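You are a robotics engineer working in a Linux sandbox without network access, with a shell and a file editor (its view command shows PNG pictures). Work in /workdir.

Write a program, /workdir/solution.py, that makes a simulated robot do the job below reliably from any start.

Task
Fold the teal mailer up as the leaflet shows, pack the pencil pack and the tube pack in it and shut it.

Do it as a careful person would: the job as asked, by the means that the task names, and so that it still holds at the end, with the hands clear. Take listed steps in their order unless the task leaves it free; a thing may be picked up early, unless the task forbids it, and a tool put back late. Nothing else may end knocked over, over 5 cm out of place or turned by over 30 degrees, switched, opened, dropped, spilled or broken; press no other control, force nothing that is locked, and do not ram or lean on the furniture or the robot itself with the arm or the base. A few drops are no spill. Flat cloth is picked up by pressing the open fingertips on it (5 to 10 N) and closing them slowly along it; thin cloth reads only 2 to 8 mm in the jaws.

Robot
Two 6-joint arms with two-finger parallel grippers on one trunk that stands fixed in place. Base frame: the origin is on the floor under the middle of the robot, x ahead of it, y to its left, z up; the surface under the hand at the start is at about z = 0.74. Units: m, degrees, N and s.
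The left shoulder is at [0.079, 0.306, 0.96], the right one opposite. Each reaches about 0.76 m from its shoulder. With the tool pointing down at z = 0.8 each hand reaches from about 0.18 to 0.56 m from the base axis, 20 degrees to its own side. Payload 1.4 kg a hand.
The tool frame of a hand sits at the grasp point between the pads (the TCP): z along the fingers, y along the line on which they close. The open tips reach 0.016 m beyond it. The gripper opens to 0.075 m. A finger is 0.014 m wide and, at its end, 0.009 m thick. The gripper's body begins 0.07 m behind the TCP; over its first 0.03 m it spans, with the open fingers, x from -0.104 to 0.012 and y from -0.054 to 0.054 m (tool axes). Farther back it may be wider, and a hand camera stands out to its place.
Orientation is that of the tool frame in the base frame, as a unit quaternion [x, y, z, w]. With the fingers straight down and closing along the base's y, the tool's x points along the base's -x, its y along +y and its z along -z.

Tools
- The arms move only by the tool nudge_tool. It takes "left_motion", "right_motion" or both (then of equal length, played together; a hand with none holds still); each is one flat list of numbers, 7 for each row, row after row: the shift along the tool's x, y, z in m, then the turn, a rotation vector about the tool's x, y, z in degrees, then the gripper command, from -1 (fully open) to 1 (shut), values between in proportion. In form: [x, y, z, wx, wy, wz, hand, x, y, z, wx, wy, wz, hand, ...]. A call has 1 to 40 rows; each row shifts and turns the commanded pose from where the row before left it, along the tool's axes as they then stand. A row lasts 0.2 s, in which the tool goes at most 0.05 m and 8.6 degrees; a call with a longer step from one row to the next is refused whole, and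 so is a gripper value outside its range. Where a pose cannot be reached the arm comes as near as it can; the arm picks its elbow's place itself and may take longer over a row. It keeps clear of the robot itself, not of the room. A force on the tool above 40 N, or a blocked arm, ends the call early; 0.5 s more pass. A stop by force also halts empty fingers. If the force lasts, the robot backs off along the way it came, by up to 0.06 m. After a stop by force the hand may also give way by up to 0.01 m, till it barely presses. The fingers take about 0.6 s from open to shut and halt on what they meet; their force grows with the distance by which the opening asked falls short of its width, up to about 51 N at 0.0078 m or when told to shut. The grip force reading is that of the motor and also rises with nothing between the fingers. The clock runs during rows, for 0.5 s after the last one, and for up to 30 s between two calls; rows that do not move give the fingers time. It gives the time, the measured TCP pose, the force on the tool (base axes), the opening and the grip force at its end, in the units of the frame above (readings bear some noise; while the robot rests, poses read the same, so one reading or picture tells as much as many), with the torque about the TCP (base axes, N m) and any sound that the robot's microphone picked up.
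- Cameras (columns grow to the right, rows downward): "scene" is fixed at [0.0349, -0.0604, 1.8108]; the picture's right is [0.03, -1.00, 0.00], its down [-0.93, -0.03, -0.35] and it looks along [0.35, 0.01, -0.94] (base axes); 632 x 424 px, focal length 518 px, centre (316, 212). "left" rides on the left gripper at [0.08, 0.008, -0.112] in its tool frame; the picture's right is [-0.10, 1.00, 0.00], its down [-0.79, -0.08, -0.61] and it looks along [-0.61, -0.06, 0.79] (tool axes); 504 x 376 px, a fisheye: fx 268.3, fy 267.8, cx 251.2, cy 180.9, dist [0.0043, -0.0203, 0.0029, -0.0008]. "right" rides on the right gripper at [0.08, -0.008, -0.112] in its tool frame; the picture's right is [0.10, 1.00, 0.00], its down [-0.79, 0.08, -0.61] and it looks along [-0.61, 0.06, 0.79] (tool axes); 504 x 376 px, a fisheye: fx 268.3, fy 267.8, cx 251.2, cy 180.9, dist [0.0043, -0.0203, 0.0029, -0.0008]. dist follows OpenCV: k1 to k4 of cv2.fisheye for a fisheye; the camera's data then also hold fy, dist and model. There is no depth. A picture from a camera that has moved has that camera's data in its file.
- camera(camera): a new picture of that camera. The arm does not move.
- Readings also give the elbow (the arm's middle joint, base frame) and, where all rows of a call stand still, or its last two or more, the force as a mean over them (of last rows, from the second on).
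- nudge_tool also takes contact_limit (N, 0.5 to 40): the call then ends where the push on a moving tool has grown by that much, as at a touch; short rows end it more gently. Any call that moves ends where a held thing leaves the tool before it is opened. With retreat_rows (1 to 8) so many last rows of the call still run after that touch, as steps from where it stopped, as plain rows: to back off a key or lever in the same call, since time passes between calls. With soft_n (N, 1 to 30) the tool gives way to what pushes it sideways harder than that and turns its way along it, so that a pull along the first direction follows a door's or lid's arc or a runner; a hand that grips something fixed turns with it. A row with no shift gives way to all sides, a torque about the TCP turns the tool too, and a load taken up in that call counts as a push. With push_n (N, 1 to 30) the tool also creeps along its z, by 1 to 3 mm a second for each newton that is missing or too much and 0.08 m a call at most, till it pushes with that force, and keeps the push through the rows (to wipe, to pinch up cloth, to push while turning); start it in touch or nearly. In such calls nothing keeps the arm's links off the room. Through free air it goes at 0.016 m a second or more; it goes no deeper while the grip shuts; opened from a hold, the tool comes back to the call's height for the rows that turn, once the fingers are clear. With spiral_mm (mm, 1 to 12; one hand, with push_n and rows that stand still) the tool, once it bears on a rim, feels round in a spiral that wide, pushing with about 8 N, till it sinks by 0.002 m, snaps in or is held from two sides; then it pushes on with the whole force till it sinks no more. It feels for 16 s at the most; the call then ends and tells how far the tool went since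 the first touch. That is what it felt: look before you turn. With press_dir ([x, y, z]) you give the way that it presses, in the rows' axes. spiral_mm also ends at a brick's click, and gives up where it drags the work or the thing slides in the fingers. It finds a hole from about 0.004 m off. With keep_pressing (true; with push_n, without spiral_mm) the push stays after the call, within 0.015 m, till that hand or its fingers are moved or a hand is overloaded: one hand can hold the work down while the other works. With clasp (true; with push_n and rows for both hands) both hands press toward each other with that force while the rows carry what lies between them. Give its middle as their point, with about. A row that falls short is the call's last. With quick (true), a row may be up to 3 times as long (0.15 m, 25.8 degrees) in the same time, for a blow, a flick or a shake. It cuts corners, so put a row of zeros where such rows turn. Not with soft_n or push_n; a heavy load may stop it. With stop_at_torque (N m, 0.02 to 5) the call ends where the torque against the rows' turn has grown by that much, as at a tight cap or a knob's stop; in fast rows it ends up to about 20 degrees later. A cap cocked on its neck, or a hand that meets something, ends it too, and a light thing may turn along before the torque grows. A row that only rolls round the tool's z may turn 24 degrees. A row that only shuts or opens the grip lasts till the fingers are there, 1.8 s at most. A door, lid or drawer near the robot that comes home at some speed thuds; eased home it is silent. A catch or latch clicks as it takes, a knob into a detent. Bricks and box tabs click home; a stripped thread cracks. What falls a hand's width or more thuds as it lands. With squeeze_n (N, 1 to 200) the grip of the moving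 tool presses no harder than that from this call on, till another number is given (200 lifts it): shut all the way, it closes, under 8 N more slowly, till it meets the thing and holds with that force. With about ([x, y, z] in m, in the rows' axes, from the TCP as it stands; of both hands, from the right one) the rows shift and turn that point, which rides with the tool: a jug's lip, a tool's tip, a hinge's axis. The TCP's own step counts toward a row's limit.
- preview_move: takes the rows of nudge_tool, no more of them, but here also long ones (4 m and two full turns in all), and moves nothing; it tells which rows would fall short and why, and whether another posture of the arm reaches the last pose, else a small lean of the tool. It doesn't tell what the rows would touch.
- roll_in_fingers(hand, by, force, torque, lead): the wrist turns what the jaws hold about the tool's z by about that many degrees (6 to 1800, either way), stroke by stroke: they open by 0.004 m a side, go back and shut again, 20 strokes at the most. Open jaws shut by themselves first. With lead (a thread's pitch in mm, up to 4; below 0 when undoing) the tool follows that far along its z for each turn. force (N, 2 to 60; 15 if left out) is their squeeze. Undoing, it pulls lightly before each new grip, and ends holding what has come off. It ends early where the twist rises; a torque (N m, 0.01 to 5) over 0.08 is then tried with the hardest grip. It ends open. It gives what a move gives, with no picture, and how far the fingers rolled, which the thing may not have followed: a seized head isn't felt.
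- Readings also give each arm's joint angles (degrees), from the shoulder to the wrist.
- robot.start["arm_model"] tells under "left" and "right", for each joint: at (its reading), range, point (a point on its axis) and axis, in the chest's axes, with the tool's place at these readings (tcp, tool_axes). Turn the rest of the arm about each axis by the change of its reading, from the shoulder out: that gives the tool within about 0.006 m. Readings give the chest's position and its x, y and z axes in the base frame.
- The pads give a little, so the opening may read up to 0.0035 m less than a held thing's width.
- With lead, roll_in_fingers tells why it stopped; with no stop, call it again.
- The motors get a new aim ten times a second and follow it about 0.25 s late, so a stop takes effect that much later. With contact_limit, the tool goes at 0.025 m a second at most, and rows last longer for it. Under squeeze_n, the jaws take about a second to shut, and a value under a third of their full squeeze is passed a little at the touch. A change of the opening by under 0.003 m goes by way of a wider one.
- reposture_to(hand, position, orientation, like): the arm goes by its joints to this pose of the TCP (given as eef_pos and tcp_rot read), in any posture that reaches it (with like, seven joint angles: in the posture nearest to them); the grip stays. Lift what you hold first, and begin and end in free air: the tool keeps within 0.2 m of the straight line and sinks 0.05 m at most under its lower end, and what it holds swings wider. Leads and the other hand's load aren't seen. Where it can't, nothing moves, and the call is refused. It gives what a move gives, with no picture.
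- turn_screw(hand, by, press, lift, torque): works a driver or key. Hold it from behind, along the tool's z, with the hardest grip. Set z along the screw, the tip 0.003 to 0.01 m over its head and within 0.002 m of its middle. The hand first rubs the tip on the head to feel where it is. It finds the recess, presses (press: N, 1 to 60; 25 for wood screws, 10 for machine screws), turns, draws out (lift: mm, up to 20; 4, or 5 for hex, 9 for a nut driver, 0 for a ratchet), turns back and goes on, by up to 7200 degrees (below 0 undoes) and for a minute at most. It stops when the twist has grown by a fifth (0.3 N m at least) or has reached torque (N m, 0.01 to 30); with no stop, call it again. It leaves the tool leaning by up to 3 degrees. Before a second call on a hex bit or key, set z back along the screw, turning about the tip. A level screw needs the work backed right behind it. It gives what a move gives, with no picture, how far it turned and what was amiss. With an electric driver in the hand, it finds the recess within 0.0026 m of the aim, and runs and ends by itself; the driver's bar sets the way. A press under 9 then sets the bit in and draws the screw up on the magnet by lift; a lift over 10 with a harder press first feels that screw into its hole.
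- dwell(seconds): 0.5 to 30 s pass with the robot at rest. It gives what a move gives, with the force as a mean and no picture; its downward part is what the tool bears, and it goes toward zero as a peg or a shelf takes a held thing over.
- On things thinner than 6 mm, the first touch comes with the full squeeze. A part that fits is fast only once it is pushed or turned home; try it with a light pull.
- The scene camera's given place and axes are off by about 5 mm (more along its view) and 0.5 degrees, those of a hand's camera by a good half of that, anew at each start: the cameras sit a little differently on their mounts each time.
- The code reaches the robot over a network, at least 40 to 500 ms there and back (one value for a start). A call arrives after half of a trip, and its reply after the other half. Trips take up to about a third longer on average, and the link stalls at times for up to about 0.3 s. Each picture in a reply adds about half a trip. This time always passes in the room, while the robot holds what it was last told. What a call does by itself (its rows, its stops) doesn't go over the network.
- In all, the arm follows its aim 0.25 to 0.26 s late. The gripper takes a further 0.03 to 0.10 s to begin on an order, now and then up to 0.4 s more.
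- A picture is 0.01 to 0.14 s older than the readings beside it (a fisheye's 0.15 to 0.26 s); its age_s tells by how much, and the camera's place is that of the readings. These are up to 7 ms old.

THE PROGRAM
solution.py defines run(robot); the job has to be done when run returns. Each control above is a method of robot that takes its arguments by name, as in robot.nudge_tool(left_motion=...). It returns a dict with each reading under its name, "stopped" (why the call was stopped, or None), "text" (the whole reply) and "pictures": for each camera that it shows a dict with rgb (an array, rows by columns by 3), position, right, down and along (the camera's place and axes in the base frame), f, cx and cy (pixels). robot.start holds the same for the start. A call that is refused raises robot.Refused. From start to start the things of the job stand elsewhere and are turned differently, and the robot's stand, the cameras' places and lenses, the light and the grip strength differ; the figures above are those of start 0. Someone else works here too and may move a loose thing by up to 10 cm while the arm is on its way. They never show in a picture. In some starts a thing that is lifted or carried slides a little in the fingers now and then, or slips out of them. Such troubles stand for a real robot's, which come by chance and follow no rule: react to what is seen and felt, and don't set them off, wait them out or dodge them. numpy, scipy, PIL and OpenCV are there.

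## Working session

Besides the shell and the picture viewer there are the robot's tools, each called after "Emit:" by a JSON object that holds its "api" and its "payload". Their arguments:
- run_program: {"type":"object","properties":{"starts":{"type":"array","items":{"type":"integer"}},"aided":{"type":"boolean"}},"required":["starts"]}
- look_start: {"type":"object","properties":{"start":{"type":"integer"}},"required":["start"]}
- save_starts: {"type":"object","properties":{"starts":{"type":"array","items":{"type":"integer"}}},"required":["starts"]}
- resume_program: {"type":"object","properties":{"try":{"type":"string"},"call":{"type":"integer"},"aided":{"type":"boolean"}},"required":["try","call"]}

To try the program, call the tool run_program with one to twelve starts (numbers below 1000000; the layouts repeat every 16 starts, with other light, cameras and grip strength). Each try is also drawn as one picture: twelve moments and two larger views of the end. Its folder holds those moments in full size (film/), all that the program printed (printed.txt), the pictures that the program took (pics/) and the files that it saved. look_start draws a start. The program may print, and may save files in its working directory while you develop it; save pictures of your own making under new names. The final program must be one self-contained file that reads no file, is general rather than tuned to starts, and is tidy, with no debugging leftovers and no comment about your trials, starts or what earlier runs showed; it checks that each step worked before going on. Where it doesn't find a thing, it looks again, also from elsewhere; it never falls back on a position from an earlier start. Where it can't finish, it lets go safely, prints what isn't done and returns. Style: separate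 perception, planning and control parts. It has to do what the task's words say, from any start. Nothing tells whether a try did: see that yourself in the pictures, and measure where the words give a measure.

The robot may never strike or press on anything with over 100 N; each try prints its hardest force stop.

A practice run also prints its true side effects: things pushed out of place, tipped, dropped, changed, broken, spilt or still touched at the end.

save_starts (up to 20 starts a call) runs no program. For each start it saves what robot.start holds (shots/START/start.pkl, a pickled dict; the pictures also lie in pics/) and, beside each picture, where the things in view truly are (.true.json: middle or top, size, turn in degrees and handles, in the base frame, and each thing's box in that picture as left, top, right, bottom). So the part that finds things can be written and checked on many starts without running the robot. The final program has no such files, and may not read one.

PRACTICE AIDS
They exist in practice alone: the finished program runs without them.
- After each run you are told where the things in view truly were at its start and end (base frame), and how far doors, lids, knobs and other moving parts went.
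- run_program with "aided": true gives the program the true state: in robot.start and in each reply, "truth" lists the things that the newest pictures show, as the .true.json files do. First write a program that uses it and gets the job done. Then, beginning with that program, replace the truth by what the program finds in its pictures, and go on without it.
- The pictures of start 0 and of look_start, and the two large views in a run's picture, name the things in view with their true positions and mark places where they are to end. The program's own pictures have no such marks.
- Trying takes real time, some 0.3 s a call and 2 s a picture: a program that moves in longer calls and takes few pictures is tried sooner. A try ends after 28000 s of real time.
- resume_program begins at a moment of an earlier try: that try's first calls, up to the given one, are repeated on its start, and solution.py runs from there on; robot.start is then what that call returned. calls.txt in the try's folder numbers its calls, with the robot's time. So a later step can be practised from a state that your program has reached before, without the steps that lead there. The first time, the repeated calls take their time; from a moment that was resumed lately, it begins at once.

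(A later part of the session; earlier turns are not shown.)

```bash
cd /workdir; cat src/b_perception.py
```

```text
from a_geometry import *
# ======================================================================================
# Perception
# ======================================================================================


class Picture:
    """A picture with its camera model and the colour channels that the fits use."""

    def __init__(self, data):
        self.rgb = np.asarray(data["rgb"])
        left, _, right = np.linalg.svd(np.column_stack([data["right"], data["down"], data["along"]]))
        self.given = pose(data["position"], left @ right)
        self.focal = np.array([data["f"], data.get("fy", data["f"])], float)
        self.centre = np.array([data["cx"], data["cy"]], float)
        self.dist = np.array(data["dist"]) if data.get("model") == "fisheye" else None
        colour = cv2.GaussianBlur(self.rgb.astype(np.float32), (0, 0), 0.6)
        self.grey = colour.mean(2)
        self.shade = np.log(self.grey + 12)
        cyan = (colour[..., 1] + colour[..., 2]) / 2
        self.chroma = cyan - colour[..., 0]
        self.teal = self.chroma / (cyan + 12)

    def _stretch(self, t):
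        k, t2 = self.dist, t * t
        return 1 + t2 * (k[0] + t2 * (k[1] + t2 * (k[2] + t2 * k[3])))

    def project(self, T, points):
        X = (np.asarray(points, float) - T[:3, 3]) @ T[:3, :3]
        if self.dist is None:
            return X[..., :2] / np.maximum(X[..., 2:], 1e-3) * self.focal + self.centre
        r = np.linalg.norm(X[..., :2], axis=-1, keepdims=True) + 1e-12
        t = np.minimum(np.arctan2(r, X[..., 2:]), 1.7)
        return X[..., :2] / r * t * self._stretch(t) * self.focal + self.centre

    def rays(self, T, pixels):
        m = (np.asarray(pixels, float) - self.centre) / self.focal
        if self.dist is None:
            return unit(np.concatenate([m, np.ones(m.shape[:-1] + (1,))], -1)) @ T[:3, :3].T
        t = d = np.linalg.norm(m, axis=-1, keepdims=True) + 1e-12
        for _ in range(8):
            t = d / self._stretch(t)
        return np.concatenate([m / d * np.sin(t), np.cos(t)], -1) @ T[:3, :3].T

    def on_level(self, T, pixels, height):
        rays = self.rays(T, pixels)
        return T[:3, 3] + rays * (height - T[2, 3]) / np.minimum(rays[..., 2:], -1e-3)

    @staticmethod
    def read(channel, pixels, outside=0.0):
        return map_coordinates(channel, [pixels[..., 1], pixels[..., 0]], order=1, cval=outside)


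def nominal_mount(hand):
    s = SIDE[hand]
    return pose([0.0803, s * 0.0078, -0.1116], frame([-0.6091, -s * 0.0598, 0.7908], np.array([-s * 0.0977, 0.9952, 0])))


def find_mount(picture, hand):
    """Where the camera sits on its gripper, from the outline of the open fingers."""
    outlines = (([[5, 3.33, 18.57], [5, 8.37, -9.78], [5, 27.06, -55]], (8, 8), 1),
                ([[-2.85, 0, 18.57], [-40.74, 2.28, -20], [-60.83, 4.41, -40]], (8, 4), -1),
                ([[4, 0, 18.57], [4, 3.33, 18.57]], (2,), 1))
    points, tangents = [], []
    for s in (1, -1):
        for corners, counts, sense in outlines:
            corners = np.array(corners, float)
            for a, b, count in zip(corners[:-1], corners[1:], counts):
                for t in np.arange(1, count + 1) / (count + 1):
                    points.append((a + (b - a) * t + [0, 37.5, 0]) * [MM, s * MM, MM])
                    tangents.append(unit((b - a) * sense * s * [1, s, 1]))
    points, tangents = np.array(points), np.array(tangents)
    scale = np.array([3 * MM] * 3 + [np.radians(0.25)] * 3)
    nominal, x = nominal_mount(hand), np.zeros(6)
    for reach in (14, 10, 6, 3, 3):
        T = nudged(nominal, x * scale)
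        pixels = picture.project(T, points)
        normals = unit((picture.project(T, points + tangents * MM) - pixels)[:, ::-1] * [1, -1])
        t = np.arange(-reach - 1, reach + 1.01, 0.25)
        profile = picture.read(picture.grey, pixels[:, None] + t[:, None] * normals[:, None])
        rise = profile[:, 8:] - profile[:, :-8]
        best, top = rise.argmax(1), rise.max(1)
        good = (top > 25) & (best > 0) & (best < rise.shape[1] - 1)
        weight = np.maximum(rise - 0.6 * top[:, None], 0) * (abs(np.arange(rise.shape[1]) - best[:, None]) < 8)
        found = pixels + normals * ((weight @ t[4:-4]) / (weight.sum(1) + 1e-9))[:, None]

        def misfit(y):
            gaps = ((picture.project(nudged(nominal, y * scale), points) - found) * normals).sum(1)
            return np.concatenate([gaps * good / 0.3, y])

        x = least_squares(misfit, x, loss="soft_l1", f_scale=2).x
    return nudged(nominal, x * scale)


def gripper_solids(opening):
    """Convex pieces of a gripper in its tool frame, each as its corner points."""
    finger = np.array([[6, 0, 19], [6, 4, 19], [-5, 0, 19], [-5, 4, 19], [6, 28, -57], [6, 0, -57], [0, 28, -72], [0, 0, -72],
                       [-42, 0, -20], [-42, 10, -20], [-100, 0, -52], [-100, 22, -57]]) * MM
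    body = np.array([[x, y, z] for x in (-104, 8) for y in (-52, 52) for z in (-70, -100)]) * MM
    return [(finger + [0, opening / 2, 0]) * [1, s, 1] for s in (1, -1)] + [body]


def robot_mask(picture, camera, arms, own=None):
    """True where the picture is clear of the robot. arms: hand -> (joint angles, tool pose, opening)."""
    hidden = np.zeros(picture.grey.shape, np.uint8)
    for hand, (q, tool, opening) in arms.items():
        drawn = np.zeros_like(hidden)
        for solid in gripper_solids(opening):
            corners = apply(tool, solid)
            filled = np.concatenate([corners, ((corners[:, None] + corners) / 2).reshape(-1, 3)])
            filled = filled[(filled - camera[:3, 3]) @ camera[:3, 2] > -0.01]
            if len(filled) > 2:
                cv2.fillConvexPoly(drawn, cv2.convexHull(np.round(picture.project(camera, filled)).astype(np.int32)), 1)
        joints = KINEMATICS[hand].chain(q)[1]
        rods = [(joints[5], apply(tool, [-0.044, 0, -0.1]), 0.045), (joints[3], joints[5], 0.05)]
        if hand != own:
            rods += [(joints[1], joints[2], 0.05), (joints[2], joints[3], 0.05),
                     (apply(tool, [0, 0, -0.11]), apply(tool, [0.085, 0, -0.118]), 0.025)]
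        for a, b, radius in rods:
            for p in np.linspace(a, b, 10):
                away = p - camera[:3, 3]
                if away @ camera[:3, 2] > 0.02:
                    size = picture.focal[0] * np.arcsin(min(radius / np.linalg.norm(away), 1.0))
                    cv2.circle(drawn, tuple(int(c) for c in picture.project(camera, p)), int(size), 1, -1)
        grow = 7 if hand == own or own is None else 21
        hidden |= cv2.dilate(drawn, np.ones((grow, grow), np.uint8))
    if picture.dist is not None:
        rows, columns = np.indices(hidden.shape)
        hidden[np.hypot(columns - picture.centre[0], rows - picture.centre[1]) > 268] = 1
    hidden[:3], hidden[-3:], hidden[:, :3], hidden[:, -3:] = 1, 1, 1, 1
    return hidden == 0


def _outline_samples():
    rows = []
    for k, panel in enumerate(PANELS):
        for side, (a, b) in enumerate(zip(panel.outline, np.roll(panel.outline, -1, 0))):
            count = max(1, int(np.linalg.norm(b - a) / (4 * MM)))
            for t in (np.arange(count) + 0.5) / count:
                p = a + (b - a) * t
                beyond = p + panel.normals[side] * MM
                joined = [j for j, other in enumerate(PANELS) if side in panel.creases and j != k
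                          and (PARENT[j] == k or PARENT[k] == j) and other.contains(beyond)]
                if not (panel.name == "front" and abs(p[0]) < 12 * MM and p[1] < -0.1):
                    rows.append((k, p, panel.along[side], panel.normals[side], joined[0] if joined else -1))
    return [np.array(column) for column in zip(*rows)]


EDGE_PANEL, EDGE_POINT, EDGE_ALONG, EDGE_NORMAL, EDGE_JOINED = _outline_samples()


def cast(poses, eye, rays):
    """For rays from the eye, the distance to each panel's near face (infinite where it is missed)."""
    depth = np.full((len(rays), len(PANELS)), np.inf)
    for k, (panel, T) in enumerate(zip(PANELS, poses)):
        origin, local = (eye - T[:3, 3]) @ T[:3, :3], rays @ T[:3, :3]
        t = (np.sign(origin[2]) * CARD / 2 - origin[2]) / (local[:, 2] + 1e-12)
        hit = (t > 0) & panel.contains(origin + t[:, None] * local)
        depth[hit, k] = t[hit]
    return depth


class Outline:
    """The borders of the mailer's teal faces that a camera should see."""

    def __init__(self, picture, camera, poses, clear):
        eye = camera[:3, 3]
        facing = ((eye - poses[:, :3, 3]) * poses[:, :3, 2]).sum(1)
        R, sense = poses[EDGE_PANEL, :3, :3], np.sign(facing)[EDGE_PANEL]
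        points = np.einsum("nij,nj->ni", R, EDGE_POINT + np.outer(sense, UP) * CARD / 2) + poses[EDGE_PANEL, :3, 3]
        pixels = picture.project(camera, points)
        outward = picture.project(camera, points + np.einsum("nij,nj->ni", R, EDGE_NORMAL) * MM) - pixels
        along = picture.project(camera, points + np.einsum("nij,nj->ni", R, EDGE_ALONG) * MM) - pixels
        normals = unit(along[:, ::-1] * [1, -1])
        spread = (outward * normals).sum(1)
        normals *= np.sign(spread)[:, None]
        rows = np.arange(len(points))
        inside = cast(poses, eye, picture.rays(camera, pixels - 2 * normals))
        beyond = cast(poses, eye, picture.rays(camera, pixels + 3 * normals))
        own = inside[rows, EDGE_PANEL]
        open_air = np.isinf(beyond.min(1))
        crease = EDGE_JOINED >= 0
        covered = beyond.min(1) < np.linalg.norm(points - eye, axis=1) - 6 * MM
        keep = np.isfinite(own) & (own <= inside.min(1) + 1e-4) & ~covered & (abs(spread) > 0.05)
        keep &= open_air | ~crease & (beyond.min(1) > own + 8 * MM)
        free = clear.astype(np.float32)
        keep &= (picture.read(free, pixels - 2 * normals) > 0.99) & (picture.read(free, pixels + 2 * normals) > 0.99)
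        self.panel, self.points, self.pixels = EDGE_PANEL[keep], points[keep], pixels[keep]
        self.normals, self.open_air, self.crease = normals[keep], open_air[keep], crease[keep]
        self.weight = np.minimum(np.linalg.norm(along[keep], axis=1), 1.0) * np.where(self.crease, 0.4, 1.0)
        moved = picture.project(camera, self.points[:, None] + np.eye(3) * 1e-5) - self.pixels[:, None]
        self.gain = np.einsum("nij,nj->ni", moved, self.normals) / 1e-5

    def response(self, picture, clear, reach):
        """How much each place on each border's normal looks like the end of a teal face."""
        t = np.arange(-reach - 3, reach + 3.01, 0.5)
        line = self.pixels[:, None] + t[:, None] * self.normals[:, None]
        teal, chroma, shade = (picture.read(c, line) for c in (picture.teal, picture.chroma, picture.shade))
        free = picture.read(clear.astype(np.float32), line)[:, 6:-6] > 0.99
        inner, outer = teal[:, 2:-10], np.minimum(teal[:, 8:-4], teal[:, 11:-1])
        fall = (chroma[:, 4:-8] - chroma[:, 8:-4]) / (np.maximum(chroma[:, 2:-10], 0) + 8)
        ends = np.clip(fall, 0, 1) * np.clip((inner - outer) / 0.25, 0, 1)
        step = np.clip(abs(shade[:, 4:-8] - shade[:, 8:-4]) * 1.5, 0, 0.5) * ~self.open_air[:, None]
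        strength = np.maximum(ends, step) * np.clip((np.minimum(inner, teal[:, :-12]) - 0.15) / 0.1, 0, 1)
        return t[6:-6], strength * free


class Belief:
    """Gaussian belief about the mailer's place and creases, and the errors of arms and scene camera."""

    PLACE, ANGLES, SCENE, SIZE = slice(0, 6), slice(6, 22), slice(34, 40), 46
    JOINTS = {"left": slice(22, 28), "right": slice(28, 34)}
    LOCAL = slice(40, 46)
    LOCAL_SPREAD = np.array([2.5 * MM] * 3 + [np.radians(0.5)] * 3)

    def __init__(self):
        self.x = np.zeros(self.SIZE)
        spread = np.zeros(self.SIZE)
        spread[self.PLACE] = [0.02, 0.02, 0.3 * MM, 0.002, 0.002, 0.1]
        spread[self.ANGLES] = np.radians(0.3)
        spread[22:34] = np.radians([1, 1.5, 1.5, 2, 1.5, 1.5] * 2)
        spread[self.SCENE] = [5 * MM, 5 * MM, 10 * MM] + [np.radians(0.5)] * 3
        spread[self.LOCAL] = self.LOCAL_SPREAD
        self.P = np.diag(spread ** 2)

    def place(self, x=None):
        p = (self.x if x is None else x)[self.PLACE]
        return pose(p[:3] + [0, 0, TABLE], exp_rot([p[3], p[4], 0]) @ exp_rot([0, 0, p[5]]))

    def angle(self, name):
        return float(np.degrees(self.x[self.ANGLES][INDEX[name] - 1]))

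    def _loosen(self, k, value, spread):
        self.x[k] = value
        self.P[k, :], self.P[:, k] = 0, 0
        self.P[k, k] = spread ** 2

    def expect_angle(self, name, degrees, spread):
        self._loosen(self.ANGLES.start + INDEX[name] - 1, np.radians(degrees), np.radians(spread))

    def expect_place(self, M, shift, degrees):
        values = (M[0, 3], M[1, 3], 0, 0, 0, np.radians(yaw_of(M)))
        for k, spread in enumerate((shift, shift, 0.3 * MM, 0.004, 0.004, np.radians(degrees))):
            self._loosen(k, values[k], spread)

    def disturb(self, shift, degrees):
        for k, spread in ((0, shift), (1, shift), (5, np.radians(degrees))):
            self.P[k, k] += spread ** 2

    def tool(self, hand, q, x=None):
        x = self.x if x is None else x
        return nudged(KINEMATICS[hand].forward(q + x[self.JOINTS[hand]]), x[self.LOCAL])


class Sighting:
    """One picture, explained by the belief's state."""

    def __init__(self, belief, picture, arms, hand=None, mount=None):
        self.belief, self.picture, self.hand, self.mount = belief, picture, hand, mount
        self.q = arms[hand][0] if hand else None
        for k, spread in zip(range(belief.LOCAL.start, belief.SIZE), belief.LOCAL_SPREAD):
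            belief._loosen(k, 0.0, spread)
        seen = {h: (q + belief.x[belief.JOINTS[h]], belief.tool(h, q), opening) for h, (q, opening) in arms.items()}
        self.clear = robot_mask(picture, self.camera(belief.x), seen, hand)

    def camera(self, x):
        if self.hand:
            return self.belief.tool(self.hand, self.q, x) @ self.mount
        return nudged(self.picture.given, x[Belief.SCENE])

    def outline(self, x):
        """The visible borders at state x, and how far each moves across itself per unit of the state."""
        b, camera = self.belief, self.camera(x)
        poses = panel_poses(b.place(x), x[b.ANGLES])
        o = Outline(self.picture, camera, poses, self.clear)

        def about(origin):
            return np.hstack([o.gain, np.cross(o.points - origin, o.gain)])

        J = np.zeros((len(o.points), b.SIZE))
        J[:, b.PLACE] = about(b.place(x)[:3, 3])
        for k, panel in enumerate(PANELS[1:], 1):
            moment = np.cross(o.points - apply(poses[k], panel.hinge), o.gain)
            J[:, b.ANGLES.start + k - 1] = moment @ (poses[k][:3, :3] @ panel.axis) * CARRIED[o.panel, k - 1]
        if self.hand:
            J[:, b.LOCAL] = -about(b.tool(self.hand, self.q, x)[:3, 3])
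            J[:, b.JOINTS[self.hand]] = J[:, b.LOCAL] @ KINEMATICS[self.hand].jacobian(self.q + x[b.JOINTS[self.hand]])
        else:
            J[:, b.SCENE] = -about(camera[:3, 3])
        return o, J

    def search(self, x, random, trials=150):
        """The best of many guesses, each built by trusting a few edges in turn."""
        o, J = self.outline(x)
        if len(J) < 10:
            return x
        P0 = self.belief.P
        reach = float(np.clip(np.ceil(2.5 * np.sqrt(((J @ P0) * J).sum(1).max())), 4, 70))
        t, strength = o.response(self.picture, self.clear, reach)
        peaks = strength * (strength >= np.roll(strength, 1, 1)) * (strength >= np.roll(strength, -1, 1)) * (strength > 0.2)
        wide = cv2.GaussianBlur(cv2.dilate(np.minimum(strength * 2, 1).astype(np.float32), np.ones((1, 3))), (9, 1), 2)
        rows, best, best_score = np.arange(len(J)), x, -np.inf
        information = np.linalg.inv(P0)
        for _ in range(trials):
            d, P = self.belief.x - x, P0.copy()
            for _ in range(14):
                variance = ((J @ P) * J).sum(1) + 1
                i = random.choice(len(J), p=np.minimum(variance, 30) / np.minimum(variance, 30).sum())
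                odds = peaks[i] * np.exp(-0.5 * (t - J[i] @ d) ** 2 / variance[i])
                if random.random() * (odds.sum() + 0.03) < odds.sum():
                    gain = P @ J[i] / variance[i]
                    d = d + gain * (random.choice(t, p=odds / odds.sum()) - J[i] @ d)
                    P -= np.outer(gain, gain) * variance[i]
            column = np.clip(np.round((J @ d - t[0]) * 2).astype(int), 0, len(t) - 1)
            off = x + d - self.belief.x
            score = wide[rows, column] @ o.weight - 0.5 * off @ information @ off
            if score > best_score:
                best, best_score = x + d, score
        return best

    def refine(self, x, widths=(4, 3, 2, 1.5, 1, 1)):
        """Pull the borders onto the nearest edges; gives the state, its covariance and each border's match."""
        information = np.linalg.inv(self.belief.P)
        for width in widths:
            o, J = self.outline(x)
            t, strength = o.response(self.picture, self.clear, 3 * width + 1)
            best = (strength * np.exp(-0.5 * (t / (1.5 * width)) ** 2)).argmax(1)
            top = strength[np.arange(len(J)), best]
            near = np.maximum(strength - 0.6 * top[:, None], 0) * (abs(t - t[best][:, None]) <= 1.5)
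            gap = near @ t / (near.sum(1) + 1e-9)
            found = np.clip(top * 4 - 0.4, 0, 1)
            d = np.zeros(len(x))
            for _ in range(3):
                match = found / (1 + ((gap - J @ d) / width) ** 2)
                w = match * o.weight / 1.5 ** 2
                A = information + J.T @ (J * w[:, None])
                d = np.linalg.solve(A, J.T @ (w * gap) + information @ (self.belief.x - x))
            x = x + d
        return x, np.linalg.inv(A), o, match

    def fit(self, random):
        x = self.refine(self.search(self.belief.x, random), (4, 3))[0]
        return self.refine(self.search(x, random, 60))
```

```bash
cd /workdir; cat dev/lab.py dev/ops.py dev/ops2.py dev/feas.py dev/viz.py dev/mont.py; cat solution.py
```

```text
"""dev harness: logs, prints truth"""
import sys,pickle; sys.path.insert(0,'/workdir/dev')
from viz import *
from c_control import *
class Spy:
    def __init__(s,r): s.r=r; s.start=r.start; s.n=0; s.ang={}; s.M=None; s.tilt=0; s.things={}; s.last=r.start; s.log=[]; s.note(r.start); s.Refused=r.Refused
    def note(s,res):
        s.fresh=set()
        for t in res.get('truth',[]):
            n=t['name'].replace('teal mailer ',''); s.things[n]=t
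            if n in NAMES: s.ang[NAMES[n]]=t['now']; s.fresh.add(NAMES[n])
            if n=='teal mailer': s.M=table_pose(*t['centre'][:2],t['yaw']); s.tilt=t['tilt']; s.z=t['centre'][2]
        if 'left_eef_pos' in res: s.last=res
    def __getattr__(s,k):
        def call(**kw):
            res=getattr(s.r,k)(**kw); s.n+=1; s.note(res)
            if 'sound' in res or 'heard' in res.get('text',''): print('   SOUND',[(k,v) for k,v in res.items() if 'sound' in k or 'heard' in k])
            if k=='camera': s.log.append(dict(n=s.n,cam=kw['camera'],pic=res['pictures'][kw['camera']],state={k:v for k,v in s.last.items() if k not in('text','pictures','truth')},ang=dict(s.ang),fresh=s.fresh,M=s.M,tilt=s.tilt,things=dict(s.things)))
            return res
        return call
f0=lambda v:'['+' '.join('%.0f'%x for x in v)+']'
class Lab(Rig):
    def __init__(g,robot,state=None):
        g.spy=Spy(robot)
        if state:
            g.robot,g.belief,g.random=g.spy,Belief(),np.random.default_rng(0); g.arms={h:Arm(h,g.belief,robot.start) for h in HANDS}
        else: super().__init__(g.spy)
        g.views=[]; g.flex=[]; g.cheat=True
        if state:
            d=pickle.load(open(state,'rb')); g.belief.x,g.belief.P,g.mounts=d['x'],d['P'],d['mounts']
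            for h,a in g.arms.items(): a.local,a.drift,a.told,a.way=d[h]
            for k,v in d['ang'].items(): g.spy.ang.setdefault(k,v)
            g.spy.n=d['n']; g.spy.M=d['M'] if g.spy.M is None else g.spy.M
    def _take(g,reply):
        if not reply['stopped']:
            for h,a in g.arms.items(): g.flex.append((h,a.told,read_T(reply,h),np.r_[reply[h+'_force'],reply[h+'_ft_torque']],a.drift.copy(),a.way.force.copy()))
        super()._take(reply)
    def mark(g,name):
        pickle.dump(dict(x=g.belief.x,P=g.belief.P,mounts=g.mounts,ang=g.spy.ang,n=g.spy.n,M=g.spy.M,**{h:(a.local,a.drift,a.told,a.way) for h,a in g.arms.items()}),open(name+'.st','wb')); print('MARK',name,g.spy.n)
    def truth_prior(g):
        g.belief.expect_place(g.spy.M,.001,.6)
        for k,v in g.spy.ang.items(): g.belief.expect_angle(k,v,1.5 if k in g.spy.fresh or abs(v)<1 else 8)
    def look(g,c):
        if g.cheat:
            pic=Picture(g.robot.camera(camera=c)['pictures'][c]); g.truth_prior()
            s=Sighting(g.belief,pic,{h:(a.q,a.width) for h,a in g.arms.items()},*((c,g.mounts[c]) if c in HANDS else ()))
            x,P,o,m=s.fit(g.random); g.accept(s,x,P)
        else: s,o,m=super().look(c)
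        print('   look',c,len(m),'%.2f'%(m>.4).mean(),'local',f0(g.belief.x[40:43]*1e3),np.degrees(g.belief.x[43:]).round(1))
        Image.fromarray(overlay(s,g.belief.x,o,m,1.25 if c in HANDS else 1,'%d'%g.spy.n)).save('v%03d.png'%g.spy.n)
        return s,o,m
    @property
    def M(g): return g.spy.M if g.cheat else g.belief.place()
    def st(g,tag,hands='lr',only=None):
        s=g.spy; M=s.M; out=[]
        for h,a in g.arms.items():
            if h[0] in hands:
                p=a.way.point; now=apply(inverse(M)@a.pose,p); want=apply(inverse(M)@a.way.T,p)
                out.append('|%s%s e%s F%s w%.0f g%.0f'%(h[0].upper(),f0(now*1e3),f0((now-want)*1e3),f0(M[:3,:3].T@a.force),a.width*1e3,s.last[h+'_gripper_force']))
        ang=' '.join('%s=%.0f%s'%(k,v,'' if k in s.fresh else '*') for k,v in sorted(s.ang.items()) if (abs(v)>1.5 if only is None else any(o in k for o in only)))
        print(s.n,tag,'t%.0f'%s.last['time'],f0([*M[:2,3]*1e3,yaw_of(M)])+('' if not s.tilt else 'tilt%d'%s.tilt),ang,*out)
    def snap(g,c,name=None):
        Image.fromarray(g.robot.camera(camera=c)['pictures'][c]['rgb']).save((name or 's%03d'%g.spy.n)+'.png')
    def save(g): pickle.dump(dict(log=g.spy.log,flex=g.flex,mounts=g.mounts),open('log.pkl','wb'))
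def lab(robot,fn,state=None):
    g=Lab(robot,state)
    try: fn(g)
    except Setback as e: print('SETBACK',e); g.st('end')
    finally: g.save()
from lab import *
def lean_R(out,cam,lean):
    """closing axis along out; the hand's body leans toward out"""
    return turn(np.cross(UP,out),lean)@frame(-UP,np.asarray(cam,float))
def ysign(out,cam): return np.sign(frame(-UP,np.asarray(cam,float))[:,1]@out)
def toward_robot(M,axis):
    axis=np.asarray(axis,float); return axis*-np.sign((M[:3,:3]@axis)[0])
def here(g,h,M,point): return apply(inverse(M)@g.arms[h].pose,point)
def park(g,*hands,z=.93):
    g.move({h:g.arms[h].swing(Way(pose([.30,.36*SIDE[h],z],frame(-UP,-EX)))) for h in hands})
def goto(g,h,way,rise=0.):
    g.move({h:g.arms[h].swing(way)})
def drag(g,h,p,cam,M1,N=16,op=.062):
    M=g.M; R=frame(-UP,np.asarray(cam,float)); p=np.array(p,float); pt=np.array([0,0,TIP])
    g.move({h:g.arms[h].swing(reach(M,p+[0,0,.07],R,opening=op))+[reach(M,p+[0,0,.03],R)]}); g.look(h); M=g.M
    g.move({h:[reach(M,p+[0,0,.008],R),reach(M,p+[0,0,.003],R,force=[0,0,-N])]},shift=.008); g.st('press',h[0])
    n=steps(M@pose(p),M1@pose(p),.06,25); sgn=np.sign(wrap(yaw_of(M1)-yaw_of(M)))
    for k in range(n):
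        w=here(g,h,M,pt)[2]; ways=[]
        for t in (k+np.arange(1,6)/5)/n:
            Mk=between(M,M1,t); v=Mk[:3,:3].T@(apply(Mk,p)-apply(between(M,M1,t-.01),p)); om=np.radians(wrap(yaw_of(M1)-yaw_of(M)))*.01*.06
            d=np.hypot(np.linalg.norm(v),om)+1e-9
            ways.append(reach(Mk,p+[0,0,w],R,force=v/d*.37*N+[0,0,-N],torque=UP*om/d*.06*.37*N))
        g.move({h:ways},shift=.012,degrees=5); g.st('drag',h[0])
    T=g.arms[h].pose; g.move({h:[Way(T,force=[0,0,-N/2]),Way(T),Way(shifted(T,[0,0,.07]))]},shift=.015); g.st('up',h[0])
def pinch(g,h,p,out,length,amax=42,N=27,S=9,a0=-3.5,cam=None):
    M=g.M; out=np.array(out,float); cam=toward_robot(M,np.cross(out,UP)) if cam is None else cam; d=OPEN
    p=np.array(p,float)+out*(length+.006-d-FINGER); sg=ysign(out,cam)
    pt=lambda dd: np.array([0,-sg*(dd/2+FINGER),TIP])
    def P(a,w,N=0,dd=d,op=None,q=None): return reach(M,(p if q is None else q)+[0,0,w],lean_R(out,cam,-a),pt(dd),dd if op is None else op,[0,0,-N])
    arm=g.arms[h]; now=lambda: here(g,h,M,pt(arm.width))
    g.move({h:arm.swing(P(a0,.07))+[P(a0,.022)]}); g.look(h); M=g.M
    g.move({h:P(a0,.010)},shift=.004); p-=(now()-p)*[1,1,0]*.7
    g.move({h:P(a0,.003,1)},shift=.002); g.st('touch',h[0])
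    q=now(); g.move({h:[P(a0,0,N/2,q=q),P(a0,0,N,q=q)]}); g.st('press',h[0])
    g.move({h:P(a0,0,N,d-.005,length-.002,now())},squeeze_n=S,hold=4); g.st('squeeze',h[0])
    for a in np.linspace(a0,amax,5)[1:]:
        g.move({h:P(a,0,N,arm.width,length-.006,now())},degrees=3); g.st('lift',h[0])
    q=now()
    g.move({h:[P(amax,0,N*.6,arm.width,length-.006,q),P(amax,0,N*.6,arm.width,d,q)]},hold=3,squeeze_n=200)
    g.move({h:[P(amax,0,0,q=q),P(amax,.004,q=q),P(amax-5,.025,q=q),P(0,.08,q=q)]},shift=.02); g.st('open',h[0])
def holder(g,h,p,out,lean=35,N=20,cam=None,look=True):
    """closed fingers press at p, the hand leaning toward out"""
    M=g.M; out=np.array(out,float); cam=toward_robot(M,np.cross(out,UP)) if cam is None else cam; p=np.array(p,float)
    R=lean_R(out,cam,lean); pt=np.array([0,ysign(out,cam)*FINGER,TIP]); p=p+out*FINGER*cosd(lean)
    g.move({h:g.arms[h].swing(reach(M,p+[0,0,.09],R,pt,0))+[reach(M,p+[0,0,.03],R,pt,0)]})
    if look: g.look(h); M=g.M
    g.move({h:reach(M,p+[0,0,.003],R,pt,0,[0,0,-2])},shift=.006)
    g.move({h:reach(M,here(g,h,M,pt),R,pt,0,[0,0,-N])}); g.st('hold',h[0])
def lift_off(g,h,up=.03,back=.08):
    a=g.arms[h]; T=a.pose
    return [Way(T,point=a.way.point),Way(shifted(T,UP*up)),Way(shifted(T,UP*up-T[:3,2]*back))]
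class Sweeper:
    def __init__(s,g,h,hinge,out,cam=None):
        s.g,s.h,s.M,s.out=g,h,g.M,np.array(out,float); s.hinge=np.array(hinge,float)+[0,0,.0015]
        s.cam=toward_robot(s.M,np.cross(s.out,UP)) if cam is None else cam; s.pt=np.array([0,-ysign(s.out,s.cam)*FINGER,TIP])
    def at(s,x,w,lean,F=(0,0)): return reach(s.M,s.hinge+s.out*x+UP*w,lean_R(s.out,s.cam,lean),s.pt,0,s.out*F[0]+UP*F[1])
    def polar(s,r,a,lean,F=0,Fr=0): return s.at(r*cosd(a),r*sind(a),lean,(-F*sind(a)-Fr*cosd(a),F*cosd(a)-Fr*sind(a)))
    def now(s):
        d=here(s.g,s.h,s.g.M,s.pt)-s.hinge; return 'r%.0f a%.0f'%(np.hypot(d@s.out,d[2])*1e3,np.degrees(np.arctan2(d[2],d@s.out))%360)
def clear_of_body(T):
    P=apply(T,[[0,0,.009],[.092,0,-.123],[-.05,0,-.09],[-.044,0,-.166]])
    d=np.hypot(np.maximum(P[:,0]-.153,0),np.maximum(P[:,2]-.86,0))-[.025,.025,.07,.08]
    return min(d.min(),np.hypot(T[0,3]-.06,abs(T[1,3])-.3)-.2)
GRIPS=np.array([(s*u,v,3) for s in (1,-1) for u,v in ((60,25),(60,-25),(55,-80),(55,80),(45,160),(40,232),(106,78),(106,-78),(117,28),(117,-28),(182,22),(182,-22),(100,170))])*MM
def drag_R(h,p):
    home=unit((KINEMATICS[h].shoulder-p)*[1,1,0]+[0,.15*SIDE[h],0]); return lean_R(home,np.cross(home,UP)*-SIDE[h],22)
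def plan_drag(M,M1):
    n=12; path=[between(M,M1,k/n) for k in range(n+1)]; far={}
    for h in HANDS:
        for i,p in enumerate(GRIPS):
            R=drag_R(h,apply(M,p)); k=0
            for Mk in path:
                q=apply(Mk,p); T=pose(q-R[:,2]*TIP,R)
                if q[0]<.32 or KINEMATICS[h].margin(T)<12 or clear_of_body(T)<.025 or (k==0 and KINEMATICS[h].margin(shifted(T,UP*.08))<5): break
                k+=1
            far[h,i]=k
    best=None
    for i,a in enumerate(GRIPS):
        for j,b in enumerate(GRIPS):
            k=min(far['left',i],far['right',j]); d=np.array([apply(Mk,a)-apply(Mk,b) for Mk in path[:k]]).reshape(-1,3)
            ok=d[:,1]>.13; k=k if ok.all() else int(ok.argmin())
            if k>1:
                sc=k+min(np.linalg.norm(a-b),.25)*3
                if best is None or sc>best[0]: best=(sc,path[k-1],a,b)
    return best
def drag2(g,M1,N=8):
    M=g.M; _,M2,a,b=plan_drag(M,M1); P={'left':a,'right':b}; R={h:drag_R(h,apply(M,P[h])) for h in HANDS}; I=np.eye(4); print('drag',a,b,yaw_of(M2))
    pt={h:np.array([0,FINGER*-np.sign(R[h][2,1]),TIP]) for h in HANDS}
    W=lambda h,Mk,w,F=(0,0,0): reach(I,apply(Mk,P[h])+UP*w,R[h],pt[h],0,F)
    g.move({h:g.arms[h].swing(W(h,M,.08))+[W(h,M,.03)] for h in HANDS})
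    for h in HANDS: g.look(h)
    M=g.M
    g.move({h:[W(h,M,.004),W(h,M,0,-UP*N)] for h in HANDS},shift=.008); g.st('press')
    n=max(steps(M@pose(P[h]),M2@pose(P[h]),.018,40) for h in HANDS)
    for k in range(n+1):
        ways={}; A,B=between(M,M2,k/n),between(M,M2,min(k+1,n)/n)
        for h in HANDS:
            now=here(g,h,I,pt[h]); step=apply(B,P[h])-apply(A,P[h]); lag=(apply(A,P[h])-now)*[1,1,0]
            F=unit(apply(B,P[h])-apply(between(M,M2,min(k,n-1)/n),P[h]))*.4*N+200*lag
            ways[h]=reach(I,now+step,R[h],pt[h],0,F-UP*N)
            if k%2==0: print('      ',h[0],'lag',f0(lag*1e3),'F',f0(-g.arms[h].force),end='')
        g.move(ways,shift=.01)
        if k%2==0: print('',f0([*g.M[:2,3]*1e3,yaw_of(g.M)]),f0([*B[:2,3]*1e3,yaw_of(B)]))
    g.move({h:lift_off(g,h,.06,.02) for h in HANDS},shift=.02); g.st('up')
from feas import *
class Section:
    """x outward from a crease, w up; the hand closes across the crease"""
    def __init__(s,name,h,sign,along,beta=0):
        H,o,s.L,_=FLAP[name]; s.name,s.h,s.beta=name,h,beta; s.out=np.r_[o,0.]; ax=np.cross(s.out,UP); s.cam=ax*sign; s.H=np.r_[H,0]+ax*along; s.sg=ysign(s.out,s.cam)
    def pt(s,off): return np.array([0,s.sg*off,TIP])
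    def way(s,M,x,w,lean,off=0,op=None,F=(0,0),beta=0):
        return reach(M,s.H+s.out*x+UP*w,lean_R(s.out,s.cam,lean)@turn(EY,beta),s.pt(off),op,s.out*F[0]+UP*F[1])
    def now(s,g,M,off):
        d=here(g,s.h,M,s.pt(off))-s.H; return d@s.out,d[2]
    def lean(s,g,M):
        y=(inverse(M)@g.arms[s.h].pose)[:3,1]*s.sg; return -np.degrees(np.arctan2(y[2],y@s.out))
    def held(s,M,t,r,up=0,N=0,op=0.):
        return s.way(M,r*cosd(t),CARD/2+up+r*sind(t),90-t,0,op,(0,-N),s.beta)
def best_pinch(M,name,hands=HANDS,N=26):
    res=[]
    for h in hands:
        for sg in (1,-1):
            for a in FLAP[name][3]:
                s=Section(name,h,sg,a); res.append((min([ease(h,s.way(M,.02,0,l).T,-UP*N) for l in (3,-20,-40)]+[ease(h,s.way(M,.02,.07,0).T)]),s))
    m,s=max(res,key=lambda r:r[0]); print('pinch',name,s.h,s.cam,s.H,'margin %.0f'%m); return s
def best_clamp(name,path,hands=HANDS,betas=(0,)):
    res=[]
    for h in hands:
        for sg in (1,-1):
            for a in FLAP[name][3]:
                for b in betas:
                    s=Section(name,h,sg,a,b); res.append((min([ease(h,s.held(M,t,s.L-.02).T) for M,t in path]+[ease(h,s.way(path[0][0],s.L+.012,w,38,.026,beta=b).T) for w in (0,.07)]),s))
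    m,s=max(res,key=lambda r:r[0]); print('clamp',name,s.h,s.cam,s.H,s.beta,'margin %.0f'%m); return s
def pinch2(g,s,amax=42,N=26,S=12,a0=-2.5,steps_=1):
    h=s.h; arm=g.arms[h]; M=g.M; d=OPEN; x=s.L+.006-d-FINGER; off=lambda dd:-(dd/2+FINGER)
    g.move({h:arm.swing(s.way(M,x,.07,-a0,off(d),d))+[s.way(M,x,.022,-a0,off(d))]}); g.look(h); M=g.M
    g.move({h:s.way(M,x,.010,-a0,off(d))},shift=.004); x-=(s.now(g,M,off(d))[0]-x)*.7
    g.move({h:s.way(M,x,.003,-a0,off(d),F=(0,-1))},shift=.002); g.st('touch',h[0])
    x,w=s.now(g,M,off(d)); g.move({h:[s.way(M,x,.002,-a0,off(d),F=(0,-N))]}); g.st('press lean %.1f'%s.lean(g,M),h[0])
    x,w=s.now(g,M,off(d)); g.move({h:s.way(M,x,w,-a0,off(d-.005),s.L-.005,(0,-N))},squeeze_n=S,hold=4); g.st('squeeze lean %.1f'%s.lean(g,M),h[0])
    for a in np.linspace(a0,amax,steps_+1)[1:]:
        x,w=s.now(g,M,off(arm.width)); g.move({h:s.way(M,x,w,-a,off(arm.width),s.L-.006,(0,-N))},degrees=4); g.st('lift lean %.1f'%s.lean(g,M),h[0])
    o=off(arm.width); x,w=s.now(g,M,o)
    g.move({h:s.way(M,x,w,-amax,o,d,(0,-N*.5))},hold=2,squeeze_n=200)
    g.move({h:[s.way(M,x,.003,-amax,o),s.way(M,x,.025,5-amax,o),s.way(M,x,.08,0,o)]},shift=.02); g.st('open',h[0])
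def clamp(g,s,t0,depth=.018,lean=38,gap=.036):
    h=s.h; arm=g.arms[h]; M=g.M; r=s.L-depth; low=gap/2+FINGER
    ex,ew=s.L*cosd(t0)+.0015*sind(t0),s.L*sind(t0)
    w=max(.004,ew-depth*cosd(lean)-FINGER*sind(lean)-.002); x=ex-depth*sind(lean)+FINGER*cosd(lean)+.002
    W=lambda x,w: s.way(M,x,w,lean,low,gap,beta=s.beta)
    g.move({h:arm.swing(W(x+.03,.07))+[W(x+.03,w+.008)]}); g.look(h); M=g.M
    g.move({h:[W(x+.025,w),W(x,w)]},shift=.008); g.st('under',h[0])
    t=max(t0,90-lean)+5
    mid=s.way(M,x,w+.002,lean,.005+FINGER,.010,beta=s.beta)
    g.move({h:[W(x,w).toward(mid,k/3) for k in (1,2,3)]+[s.held(M,t,r,op=.005),s.held(M,t+5,r)]},degrees=3,hold=2); g.st('clamped',h[0])
    s.M,s.t,s.r=M,t+5,r
def bend(g,s,t,M1=None,up=0,N=1,hold=0,degrees=7):
    M1=s.M if M1 is None else M1; n=max(steps(s.M,M1,.03,8),int(abs(t-s.t)/8)+1)
    g.move({s.h:[s.held(between(s.M,M1,k),s.t+(t-s.t)*k,s.r,up,N) for k in np.arange(1,n+1)/n]},degrees=degrees,hold=hold); s.M,s.t=M1,t
    g.st('bend %d lean %.0f'%(t,s.lean(g,s.M)),s.h[0])
def unclamp(g,s,gap=.03):
    g.move({s.h:s.held(s.M,s.t,s.r,op=gap)},hold=2); g.st('opened',s.h[0]); g.move({s.h:s.held(s.M,s.t,s.r+.05,op=gap)},shift=.02); g.st('off',s.h[0])
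def polar(r,a): return r*cosd(a),r*sind(a)
BACK=[(235,70,40,0),(235,17,40,0),(188,16,42,0),(*polar(180,22),52,0),(*polar(140,52),52,.5),(*polar(90,78),48,1.5),(*polar(48,90),42,3),(*polar(43,120),40,4),(*polar(43,140),38,5),(*polar(43,158),38,6)]
def stroke_ways(s,M,table):
    out=[]
    for x,w,lean,F in table:
        a=np.degrees(np.arctan2(w,x)); out.append(s.way(M,x*MM,w*MM+CARD/2,lean,-FINGER,0,(-F*sind(a),F*cosd(a)),s.beta))
    return out
def hold_way(M,p,out,cam,lean,N=0,up=0,beta=0):
    out=np.array(out,float); R=lean_R(out,cam,lean)@turn(EY,beta)
    return reach(M,np.array(p,float)+UP*up,R,np.array([0,ysign(out,cam)*FINGER,TIP]),0,-UP*N)
def wease(h,w): return ease(h,w.T,w.force)
import sys; sys.path.insert(0,'/workdir/dev')
from ops import *
LAY={0:(.343,-.154,-101),1:(.432,.087,-90),2:(.414,0,67),3:(.352,0,-92),4:(.532,-.037,60),5:(.521,-.236,157),6:(.419,-.023,-88),7:(.317,.066,-131),8:(.302,-.113,-81),9:(.497,.101,-133),10:(.434,.147,-73),11:(.42,-.096,-115),12:(.364,-.069,-70),13:(.47,-.169,135),14:(.467,-.059,139),15:(.437,-.029,108)}
FLAP={'front':((0,-.0515),(0,-1),.058,(-.06,-.03,.03,.06)),'tuck':((0,.209),(0,1),.051,(-.035,0,.035)),'inner+':((.153,0),(1,0),.0565,(-.03,.03)),'inner-':((-.153,0),(-1,0),.0565,(-.03,.03)),
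 'back':((0,.0515),(0,1),.058,(-.03,0,.03)),'wing+':((.077,.17),(1,0),.048,(0,)),'wing-':((-.077,.17),(-1,0),.048,(0,))}
def ease(h,T,F=(0,0,0)):
    K=KINEMATICS[h]; m=K.margin(T)
    if m<0: return m
    q=K.solve(T); F=np.array(F,float); qc=q+K.jacobian(q).T@np.r_[F,np.cross(T[:3,2]*TIP,F)]/STIFFNESS
    Tc=K.forward(qc)
    return min(m,np.degrees(np.minimum(qc-K.LOW,K.HIGH-qc).min()),clear_of_body(Tc)*1e3,clear_of_body(T)*1e3)
def tool(M,p,out,cam,lean,beta=0):
    R=lean_R(out,cam,lean)@turn(EY,beta); return M@pose(p-R[:,2]*TIP,R)
def options(M,name,N=18):
    H,o,L,al=FLAP[name]; H=np.r_[H,0]; o=np.r_[o,0.]; ax=np.cross(o,UP); res=[]
    for h in HANDS:
        for s in (1,-1):
            for a in al:
                p=H+ax*a
                mp=min([ease(h,tool(M,p+o*.02,o,ax*s,l),-UP*N) for l in (3,-20,-38)]+[ease(h,tool(M,p+o*.02+UP*.07,o,ax*s,0))])
                mc=max((min(ease(h,tool(M,p+(o*cosd(t)+UP*sind(t))*.04,o,ax*s,90-t,b)) for t in (40,65,90)),b) for b in (-25,0,25))
                res.append((mp,mc[0],h,s,a,mc[1]))
    return max(r[0] for r in res),max(r[1] for r in res)
if __name__=='__main__':
    for k,l in LAY.items():
        M=table_pose(*l); print(k,l,' '.join('%s %d/%d'%(n,*options(M,n)) for n in FLAP))
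import sys; sys.path.insert(0,'/workdir/src')
from b_perception import *
from PIL import Image
np.set_printoptions(precision=4,suppress=True,linewidth=200)
def overlay(s,x,o=None,match=None,scale=2,text=''):
    if o is None: o,_=s.outline(x); match=np.ones(len(o.pixels))
    im=s.picture.rgb.copy(); edge=cv2.Canny(s.clear.astype(np.uint8)*255,50,100)>0; im[edge]=(90,90,255)
    im=cv2.resize(im,None,fx=scale,fy=scale,interpolation=cv2.INTER_CUBIC)
    for p,m,c in zip(o.pixels,match,o.crease):
        cv2.circle(im,tuple(int(round(a)) for a in (p+.5)*scale-.5),1,((255,255,0) if not c else (255,255,255)) if m>.4 else (255,0,0),-1)
    cv2.putText(im,text,(4,14),0,.5,(255,255,0)); return im
def sheet(ims,cols,out):
    h=max(i.shape[0] for i in ims); w=max(i.shape[1] for i in ims); S=np.zeros((h*((len(ims)+cols-1)//cols),w*cols,3),np.uint8)
    for k,i in enumerate(ims): S[k//cols*h:k//cols*h+i.shape[0],k%cols*w:k%cols*w+i.shape[1]]=i
    Image.fromarray(S).save(out)
def read_q(r,h): return np.radians(np.array(r[h+'_joint angles'])[[0,1,3,4,5,6]])
def read_T(r,h): return pose(r[h+'_eef_pos'],Rotation.from_quat(r[h+'_tcp_rot']).as_matrix())
def arms_of(r): return {h:(KINEMATICS[h].solve(read_T(r,h)),r[h+'_gripper_width']) for h in HANDS}
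NAMES={'front wall':'front','back wall':'back','lid':'lid','tuck flap':'tuck'}
for a,t in (('right','+'),('left','-')):
    NAMES.update({f'{a} front ear':'front ear'+t,f'{a} back ear':'back ear'+t,f'{a} lid wing':'wing'+t,f'{a} outer wall':'outer'+t,f'{a} wall top':'top'+t,f'{a} inner wall':'inner'+t})
import sys
from PIL import Image, ImageDraw
def mont(files,out,cols=3,scale=1.0,crop=None):
    ims=[Image.open(f).convert('RGB') for f in files]
    if crop: ims=[i.crop(crop) for i in ims]
    ims=[i.resize((int(i.width*scale),int(i.height*scale)),Image.LANCZOS) for i in ims]
    w=max(i.width for i in ims); h=max(i.height for i in ims)
    W=Image.new('RGB',(w*min(cols,len(ims)),h*((len(ims)+cols-1)//cols)))
    for k,(i,f) in enumerate(zip(ims,files)):
        ImageDraw.Draw(i).text((3,3),f.split('/')[-1][:-4],fill=(255,255,0)); W.paste(i,((k%cols)*w,(k//cols)*h))
    W.save(out)
if __name__=='__main__':
    mont(sys.argv[4:],sys.argv[1],int(sys.argv[2]),float(sys.argv[3]))
import sys; sys.path.insert(0,'/workdir/dev')
from ops2 import *
def job(g):
    M=g.M; M1=table_pose(.40,-.15,-150); t0=g.spy.ang['front']
    s=best_clamp('front',[(M,35),(M,90)]+[(between(M,M1,k/6),90) for k in range(7)]+[(M1,t) for t in (35,120,155)],('right',),betas=(-15,0,15))
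    clamp(g,s,t0); g.snap('right'); g.mark('clamped')
    bend(g,s,90); bend(g,s,90,M1,up=.002,N=0); bend(g,s,48)
    def test(): 
        g.move({s.h:s.held(s.M,s.t,s.r,op=.03)},hold=3); g.st('   free',s.h[0]); g.move({s.h:s.held(s.M,s.t,s.r)},hold=3)
    test()
    bend(g,s,90,hold=25); bend(g,s,48); test()
    bend(g,s,125); bend(g,s,66); test()
    bend(g,s,155); g.snap('scene'); bend(g,s,85); test()
    bend(g,s,60); bend(g,s,80); test()
    bend(g,s,35); bend(g,s,60); test()
    bend(g,s,100); bend(g,s,65); test()
    bend(g,s,155); bend(g,s,85); unclamp(g,s); g.look('scene')
def run(robot): lab(robot,job,'/workdir/runs/037_start11/pinched.st')
```

View /workdir/start0/pics/000_scene.png

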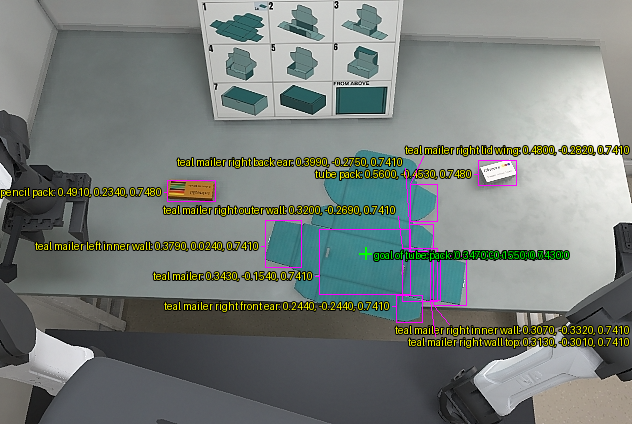

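```bash
cd /workdir; cat runs/040_start11/printed.txt; ls runs/040_start11 runs/040_start11/film; cat runs/040_start11/calls.txt | tail -5; python3 -c "
import json;d=json.load(open('shots/0/pics/000_scene.true.json'));print(json.dumps(d)[:5000])"
```

```text
clamp front right [ 1. -0. -0.] [-0.06   -0.0515  0.    ] -15 margin -3
   look right 151 0.89 local [-0 -2 0] [-0.3 -0.   0.1]
14 under t28 [420 -96 -115] front=21 |R[-56 -128 3] e[4 -25 -1] F[4 -12 14] w36 g0
15 clamped t31 [430 -95 -115]tilt2 back=2 front=55 |R[-55 -73 43] e[-0 5 6] F[0 0 1] w3 g33
MARK clamped 16
17 bend 90 lean 2 t33 [430 -94 -115] front=86 |R[-54 -53 44] e[0 6 3] F[3 -2 3] w2 g33
18 bend 90 lean 2 t34 [408 -149 -149] front=87 |R[-55 -50 46] e[-2 3 2] F[-3 0 2] w2 g33
19 bend 48 lean 43 t36 [406 -148 -150] front=46 |R[-55 -80 34] e[-1 -1 3] F[-1 0 0] w2 g33
20    free t38 [406 -148 -150] front=45 |R[-53 -80 32] e[1 -0 1] F[2 1 1] w31 g0
22 bend 90 lean 1 t47 [405 -148 -149] front=88 |R[-55 -48 43] e[1 3 2] F[-2 -0 2] w2 g51
23 bend 48 lean 43 t49 [405 -148 -150] front=47 |R[-53 -78 33] e[1 1 1] F[4 2 3] w2 g52
24    free t50 [405 -148 -150] front=47 |R[-54 -79 33] e[1 0 2] F[2 1 0] w30 g0
26 bend 125 lean -34 t57 [403 -147 -150] front=123 |R[-54 -24 35] e[2 4 1] F[1 0 2] w2 g51
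27 bend 66 lean 24 t61 [403 -146 -150] front=66 |R[-54 -67 40] e[1 -1 2] F[1 1 2] w2 g51
28    free t62 [403 -146 -150] front=63 |R[-54 -66 38] e[2 -1 -1] F[1 1 0] w30 g0
30 bend 155 lean -66 t70 [406 -143 -151]tilt11 back=11 front=143 front ear+=-10 front ear-=-10 |R[-53 -12 37] e[-2 1 19] F[2 1 7] w2 g51
32 bend 85 lean 6 t74 [402 -146 -150] front=84 front ear+=-3 front ear-=-3 |R[-54 -53 41] e[2 -1 -0] F[4 0 1] w2 g52
33    free t76 [402 -146 -150] front=78 front ear+=-3 front ear-=-3 |R[-54 -53 40] e[2 -1 -2] F[0 1 -0] w30 g0
35 bend 60 lean 30 t79 [402 -146 -150] front=60 front ear+=-3 front ear-=-2 |R[-54 -70 36] e[2 -1 -1] F[4 0 2] w2 g52
36 bend 80 lean 10 t81 [402 -145 -150] front=80 front ear+=-2 front ear-=-2 |R[-54 -55 41] e[2 0 -0] F[-3 -0 1] w2 g51
37    free t82 [402 -145 -150] front=78 front ear+=-2 front ear-=-2 |R[-55 -55 40] e[1 0 -0] F[-1 -0 -0] w30 g0
39 bend 35 lean 55 t87 [403 -145 -150]tilt10 front=45 front ear+=-2 front ear-=-2 |R[-54 -83 26] e[1 -1 1] F[2 2 2] w2 g51
40 bend 60 lean 31 t89 [403 -146 -150] front=59 front ear+=-2 front ear-=-2 |R[-55 -69 36] e[0 1 0] F[1 -1 2] w2 g52
41    free t90 [403 -146 -150] front=61 front ear+=-2 front ear-=-2 |R[-54 -69 35] e[1 1 -1] F[-0 -1 -1] w30 g0
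43 bend 100 lean -9 t94 [402 -146 -150]tilt1 front=98 front ear+=-2 front ear-=-2 |R[-55 -41 40] e[1 1 -1] F[-0 0 1] w2 g51
44 bend 65 lean 25 t96 [402 -147 -150] front=65 front ear+=-2 front ear-=-2 |R[-55 -66 37] e[2 1 -1] F[2 -0 0] w2 g51
45    free t97 [402 -147 -150] front=65 front ear+=-2 front ear-=-2 |R[-55 -66 37] e[2 0 -1] F[1 1 1] w30 g0
47 bend 155 lean -66 t104 [405 -144 -151]tilt11 back=11 front=143 front ear+=-11 front ear-=-11 |R[-53 -12 36] e[-1 1 17] F[4 -3 8] w2 g51
48 bend 85 lean 5 t109 [401 -147 -150] front=85 front ear+=-3 front ear-=-3 |R[-55 -53 40] e[3 0 -2] F[3 1 0] w2 g51
49 opened t110 [401 -147 -150] front=81 front ear+=-3 front ear-=-3 |R[-55 -54 40] e[3 -1 -2] F[1 1 -0] w30 g0
50 off t111 [401 -147 -150] front=81 front ear+=-3 front ear-=-3 |R[-58 -56 91] e[0 1 0] F[-0 -0 -1] w30 g0
   look scene 158 0.97 local [0 0 0] [0. 0. 0.]
runs/040_start11:
calls.txt
clamped.st
film
film.png
log.pkl
pics
printed.txt
s016.png
s031.png
solution.py
v013.png
v051.png

runs/040_start11/film:
00_20s.png
01_25s.png
02_37s.png
03_47s.png
04_61s.png
05_70s.png
06_76s.png
07_82s.png
08_94s.png
09_104s.png
10_112s.png
11_112s.png
47 104.4 s nudge_tool
48 108.7 s nudge_tool
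49 110.0 s nudge_tool
50 111.3 s nudge_tool
51 111.6 s camera
{"time_s": 0.0, "things": [{"name": "teal mailer", "centre": [0.343, -0.154, 0.741], "size": [0.176, 0.103, 0.003], "yaw": -101.0, "tilt": 0, "foot_top_z": [0.74, 0.743], "box": [319, 229, 410, 294]}, {"name": "pencil pack", "centre": [0.491, 0.234, 0.748], "size": [0.1, 0.04, 0.017], "yaw": 89.0, "tilt": 0, "foot_top_z": [0.74, 0.757], "box": [167, 180, 215, 201]}, {"name": "teal mailer inside", "top": [0.347, -0.155, 0.743], "size": [0.132, 0.076], "yaw": -101.0}, {"name": "tube pack", "centre": [0.56, -0.453, 0.748], "size": [0.072, 0.038, 0.017], "yaw": -72.0, "tilt": 0, "foot_top_z": [0.74, 0.757], "box": [478, 160, 516, 185]}, {"name": "teal mailer right inner wall", "centre": [0.307, -0.332, 0.741], "handles": [[0.303, -0.352, 0.741]], "moves": "turns", "axis": [-0.98, 0.2, 0.0], "pivot": [0.313, -0.304, 0.741], "now": -0.0, "shut_open": [90.0, 0.0], "box": [433, 256, 466, 305]}, {"name": "teal mailer right wall top", "centre": [0.313, -0.301, 0.741], "moves": "turns", "axis": [-0.98, 0.2, 0.0], "pivot": [0.314, -0.298, 0.741], "now": -0.0, "shut_open": [90.0, 0.0], "box": [430, 255, 440, 300]}, {"name": "teal mailer right outer wall", "centre": [0.32, -0.269, 0.741], "moves": "turns", "axis": [-0.98, 0.2, 0.0], "pivot": [0.326, -0.241, 0.741], "now": -0.0, "shut_open": [90.0, 0.0], "box": [402, 248, 437, 301]}, {"name": "teal mailer right front ear", "centre": [0.244, -0.244, 0.741], "handles": [[0.245, -0.261, 0.741]], "moves": "turns", "axis": [-0.98, 0.2, 0.0], "pivot": [0.247, -0.221, 0.741], "now": -0.0, "shut_open": [90.0, 0.0], "box": [396, 295, 422, 322]}, {"name": "teal mailer right back ear", "centre": [0.399, -0.275, 0.741], "handles": [[0.392, -0.291, 0.741]], "moves": "turns", "axis": [-0.98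, 0.2, 0.0], "pivot": [0.406, -0.253, 0.741], "now": 0.0, "shut_open": [90.0, 0.0], "box": [409, 224, 433, 251]}, {"name": "teal mailer left inner wall", "centre": [0.379, 0.024, 0.741], "handles": [[0.383, 0.044, 0.741]], "moves": "turns", "axis": [0.98, -0.2, 0.0], "pivot": [0.373, -0.004, 0.741], "now": -0.0, "shut_open": [90.0, 0.0], "box": [265, 220, 301, 267]}, {"name": "teal mailer right lid wing", "centre": [0.48, -0.282, 0.741], "handles": [[0.486, -0.303, 0.741]], "moves": "turns", "axis": [-0.98, 0.2, 0.0], "pivot": [0.482, -0.261, 0.741], "now": 0.0, "shut_open": [90.0, 0.0], "box": [410, 184, 437, 221]}]}
```

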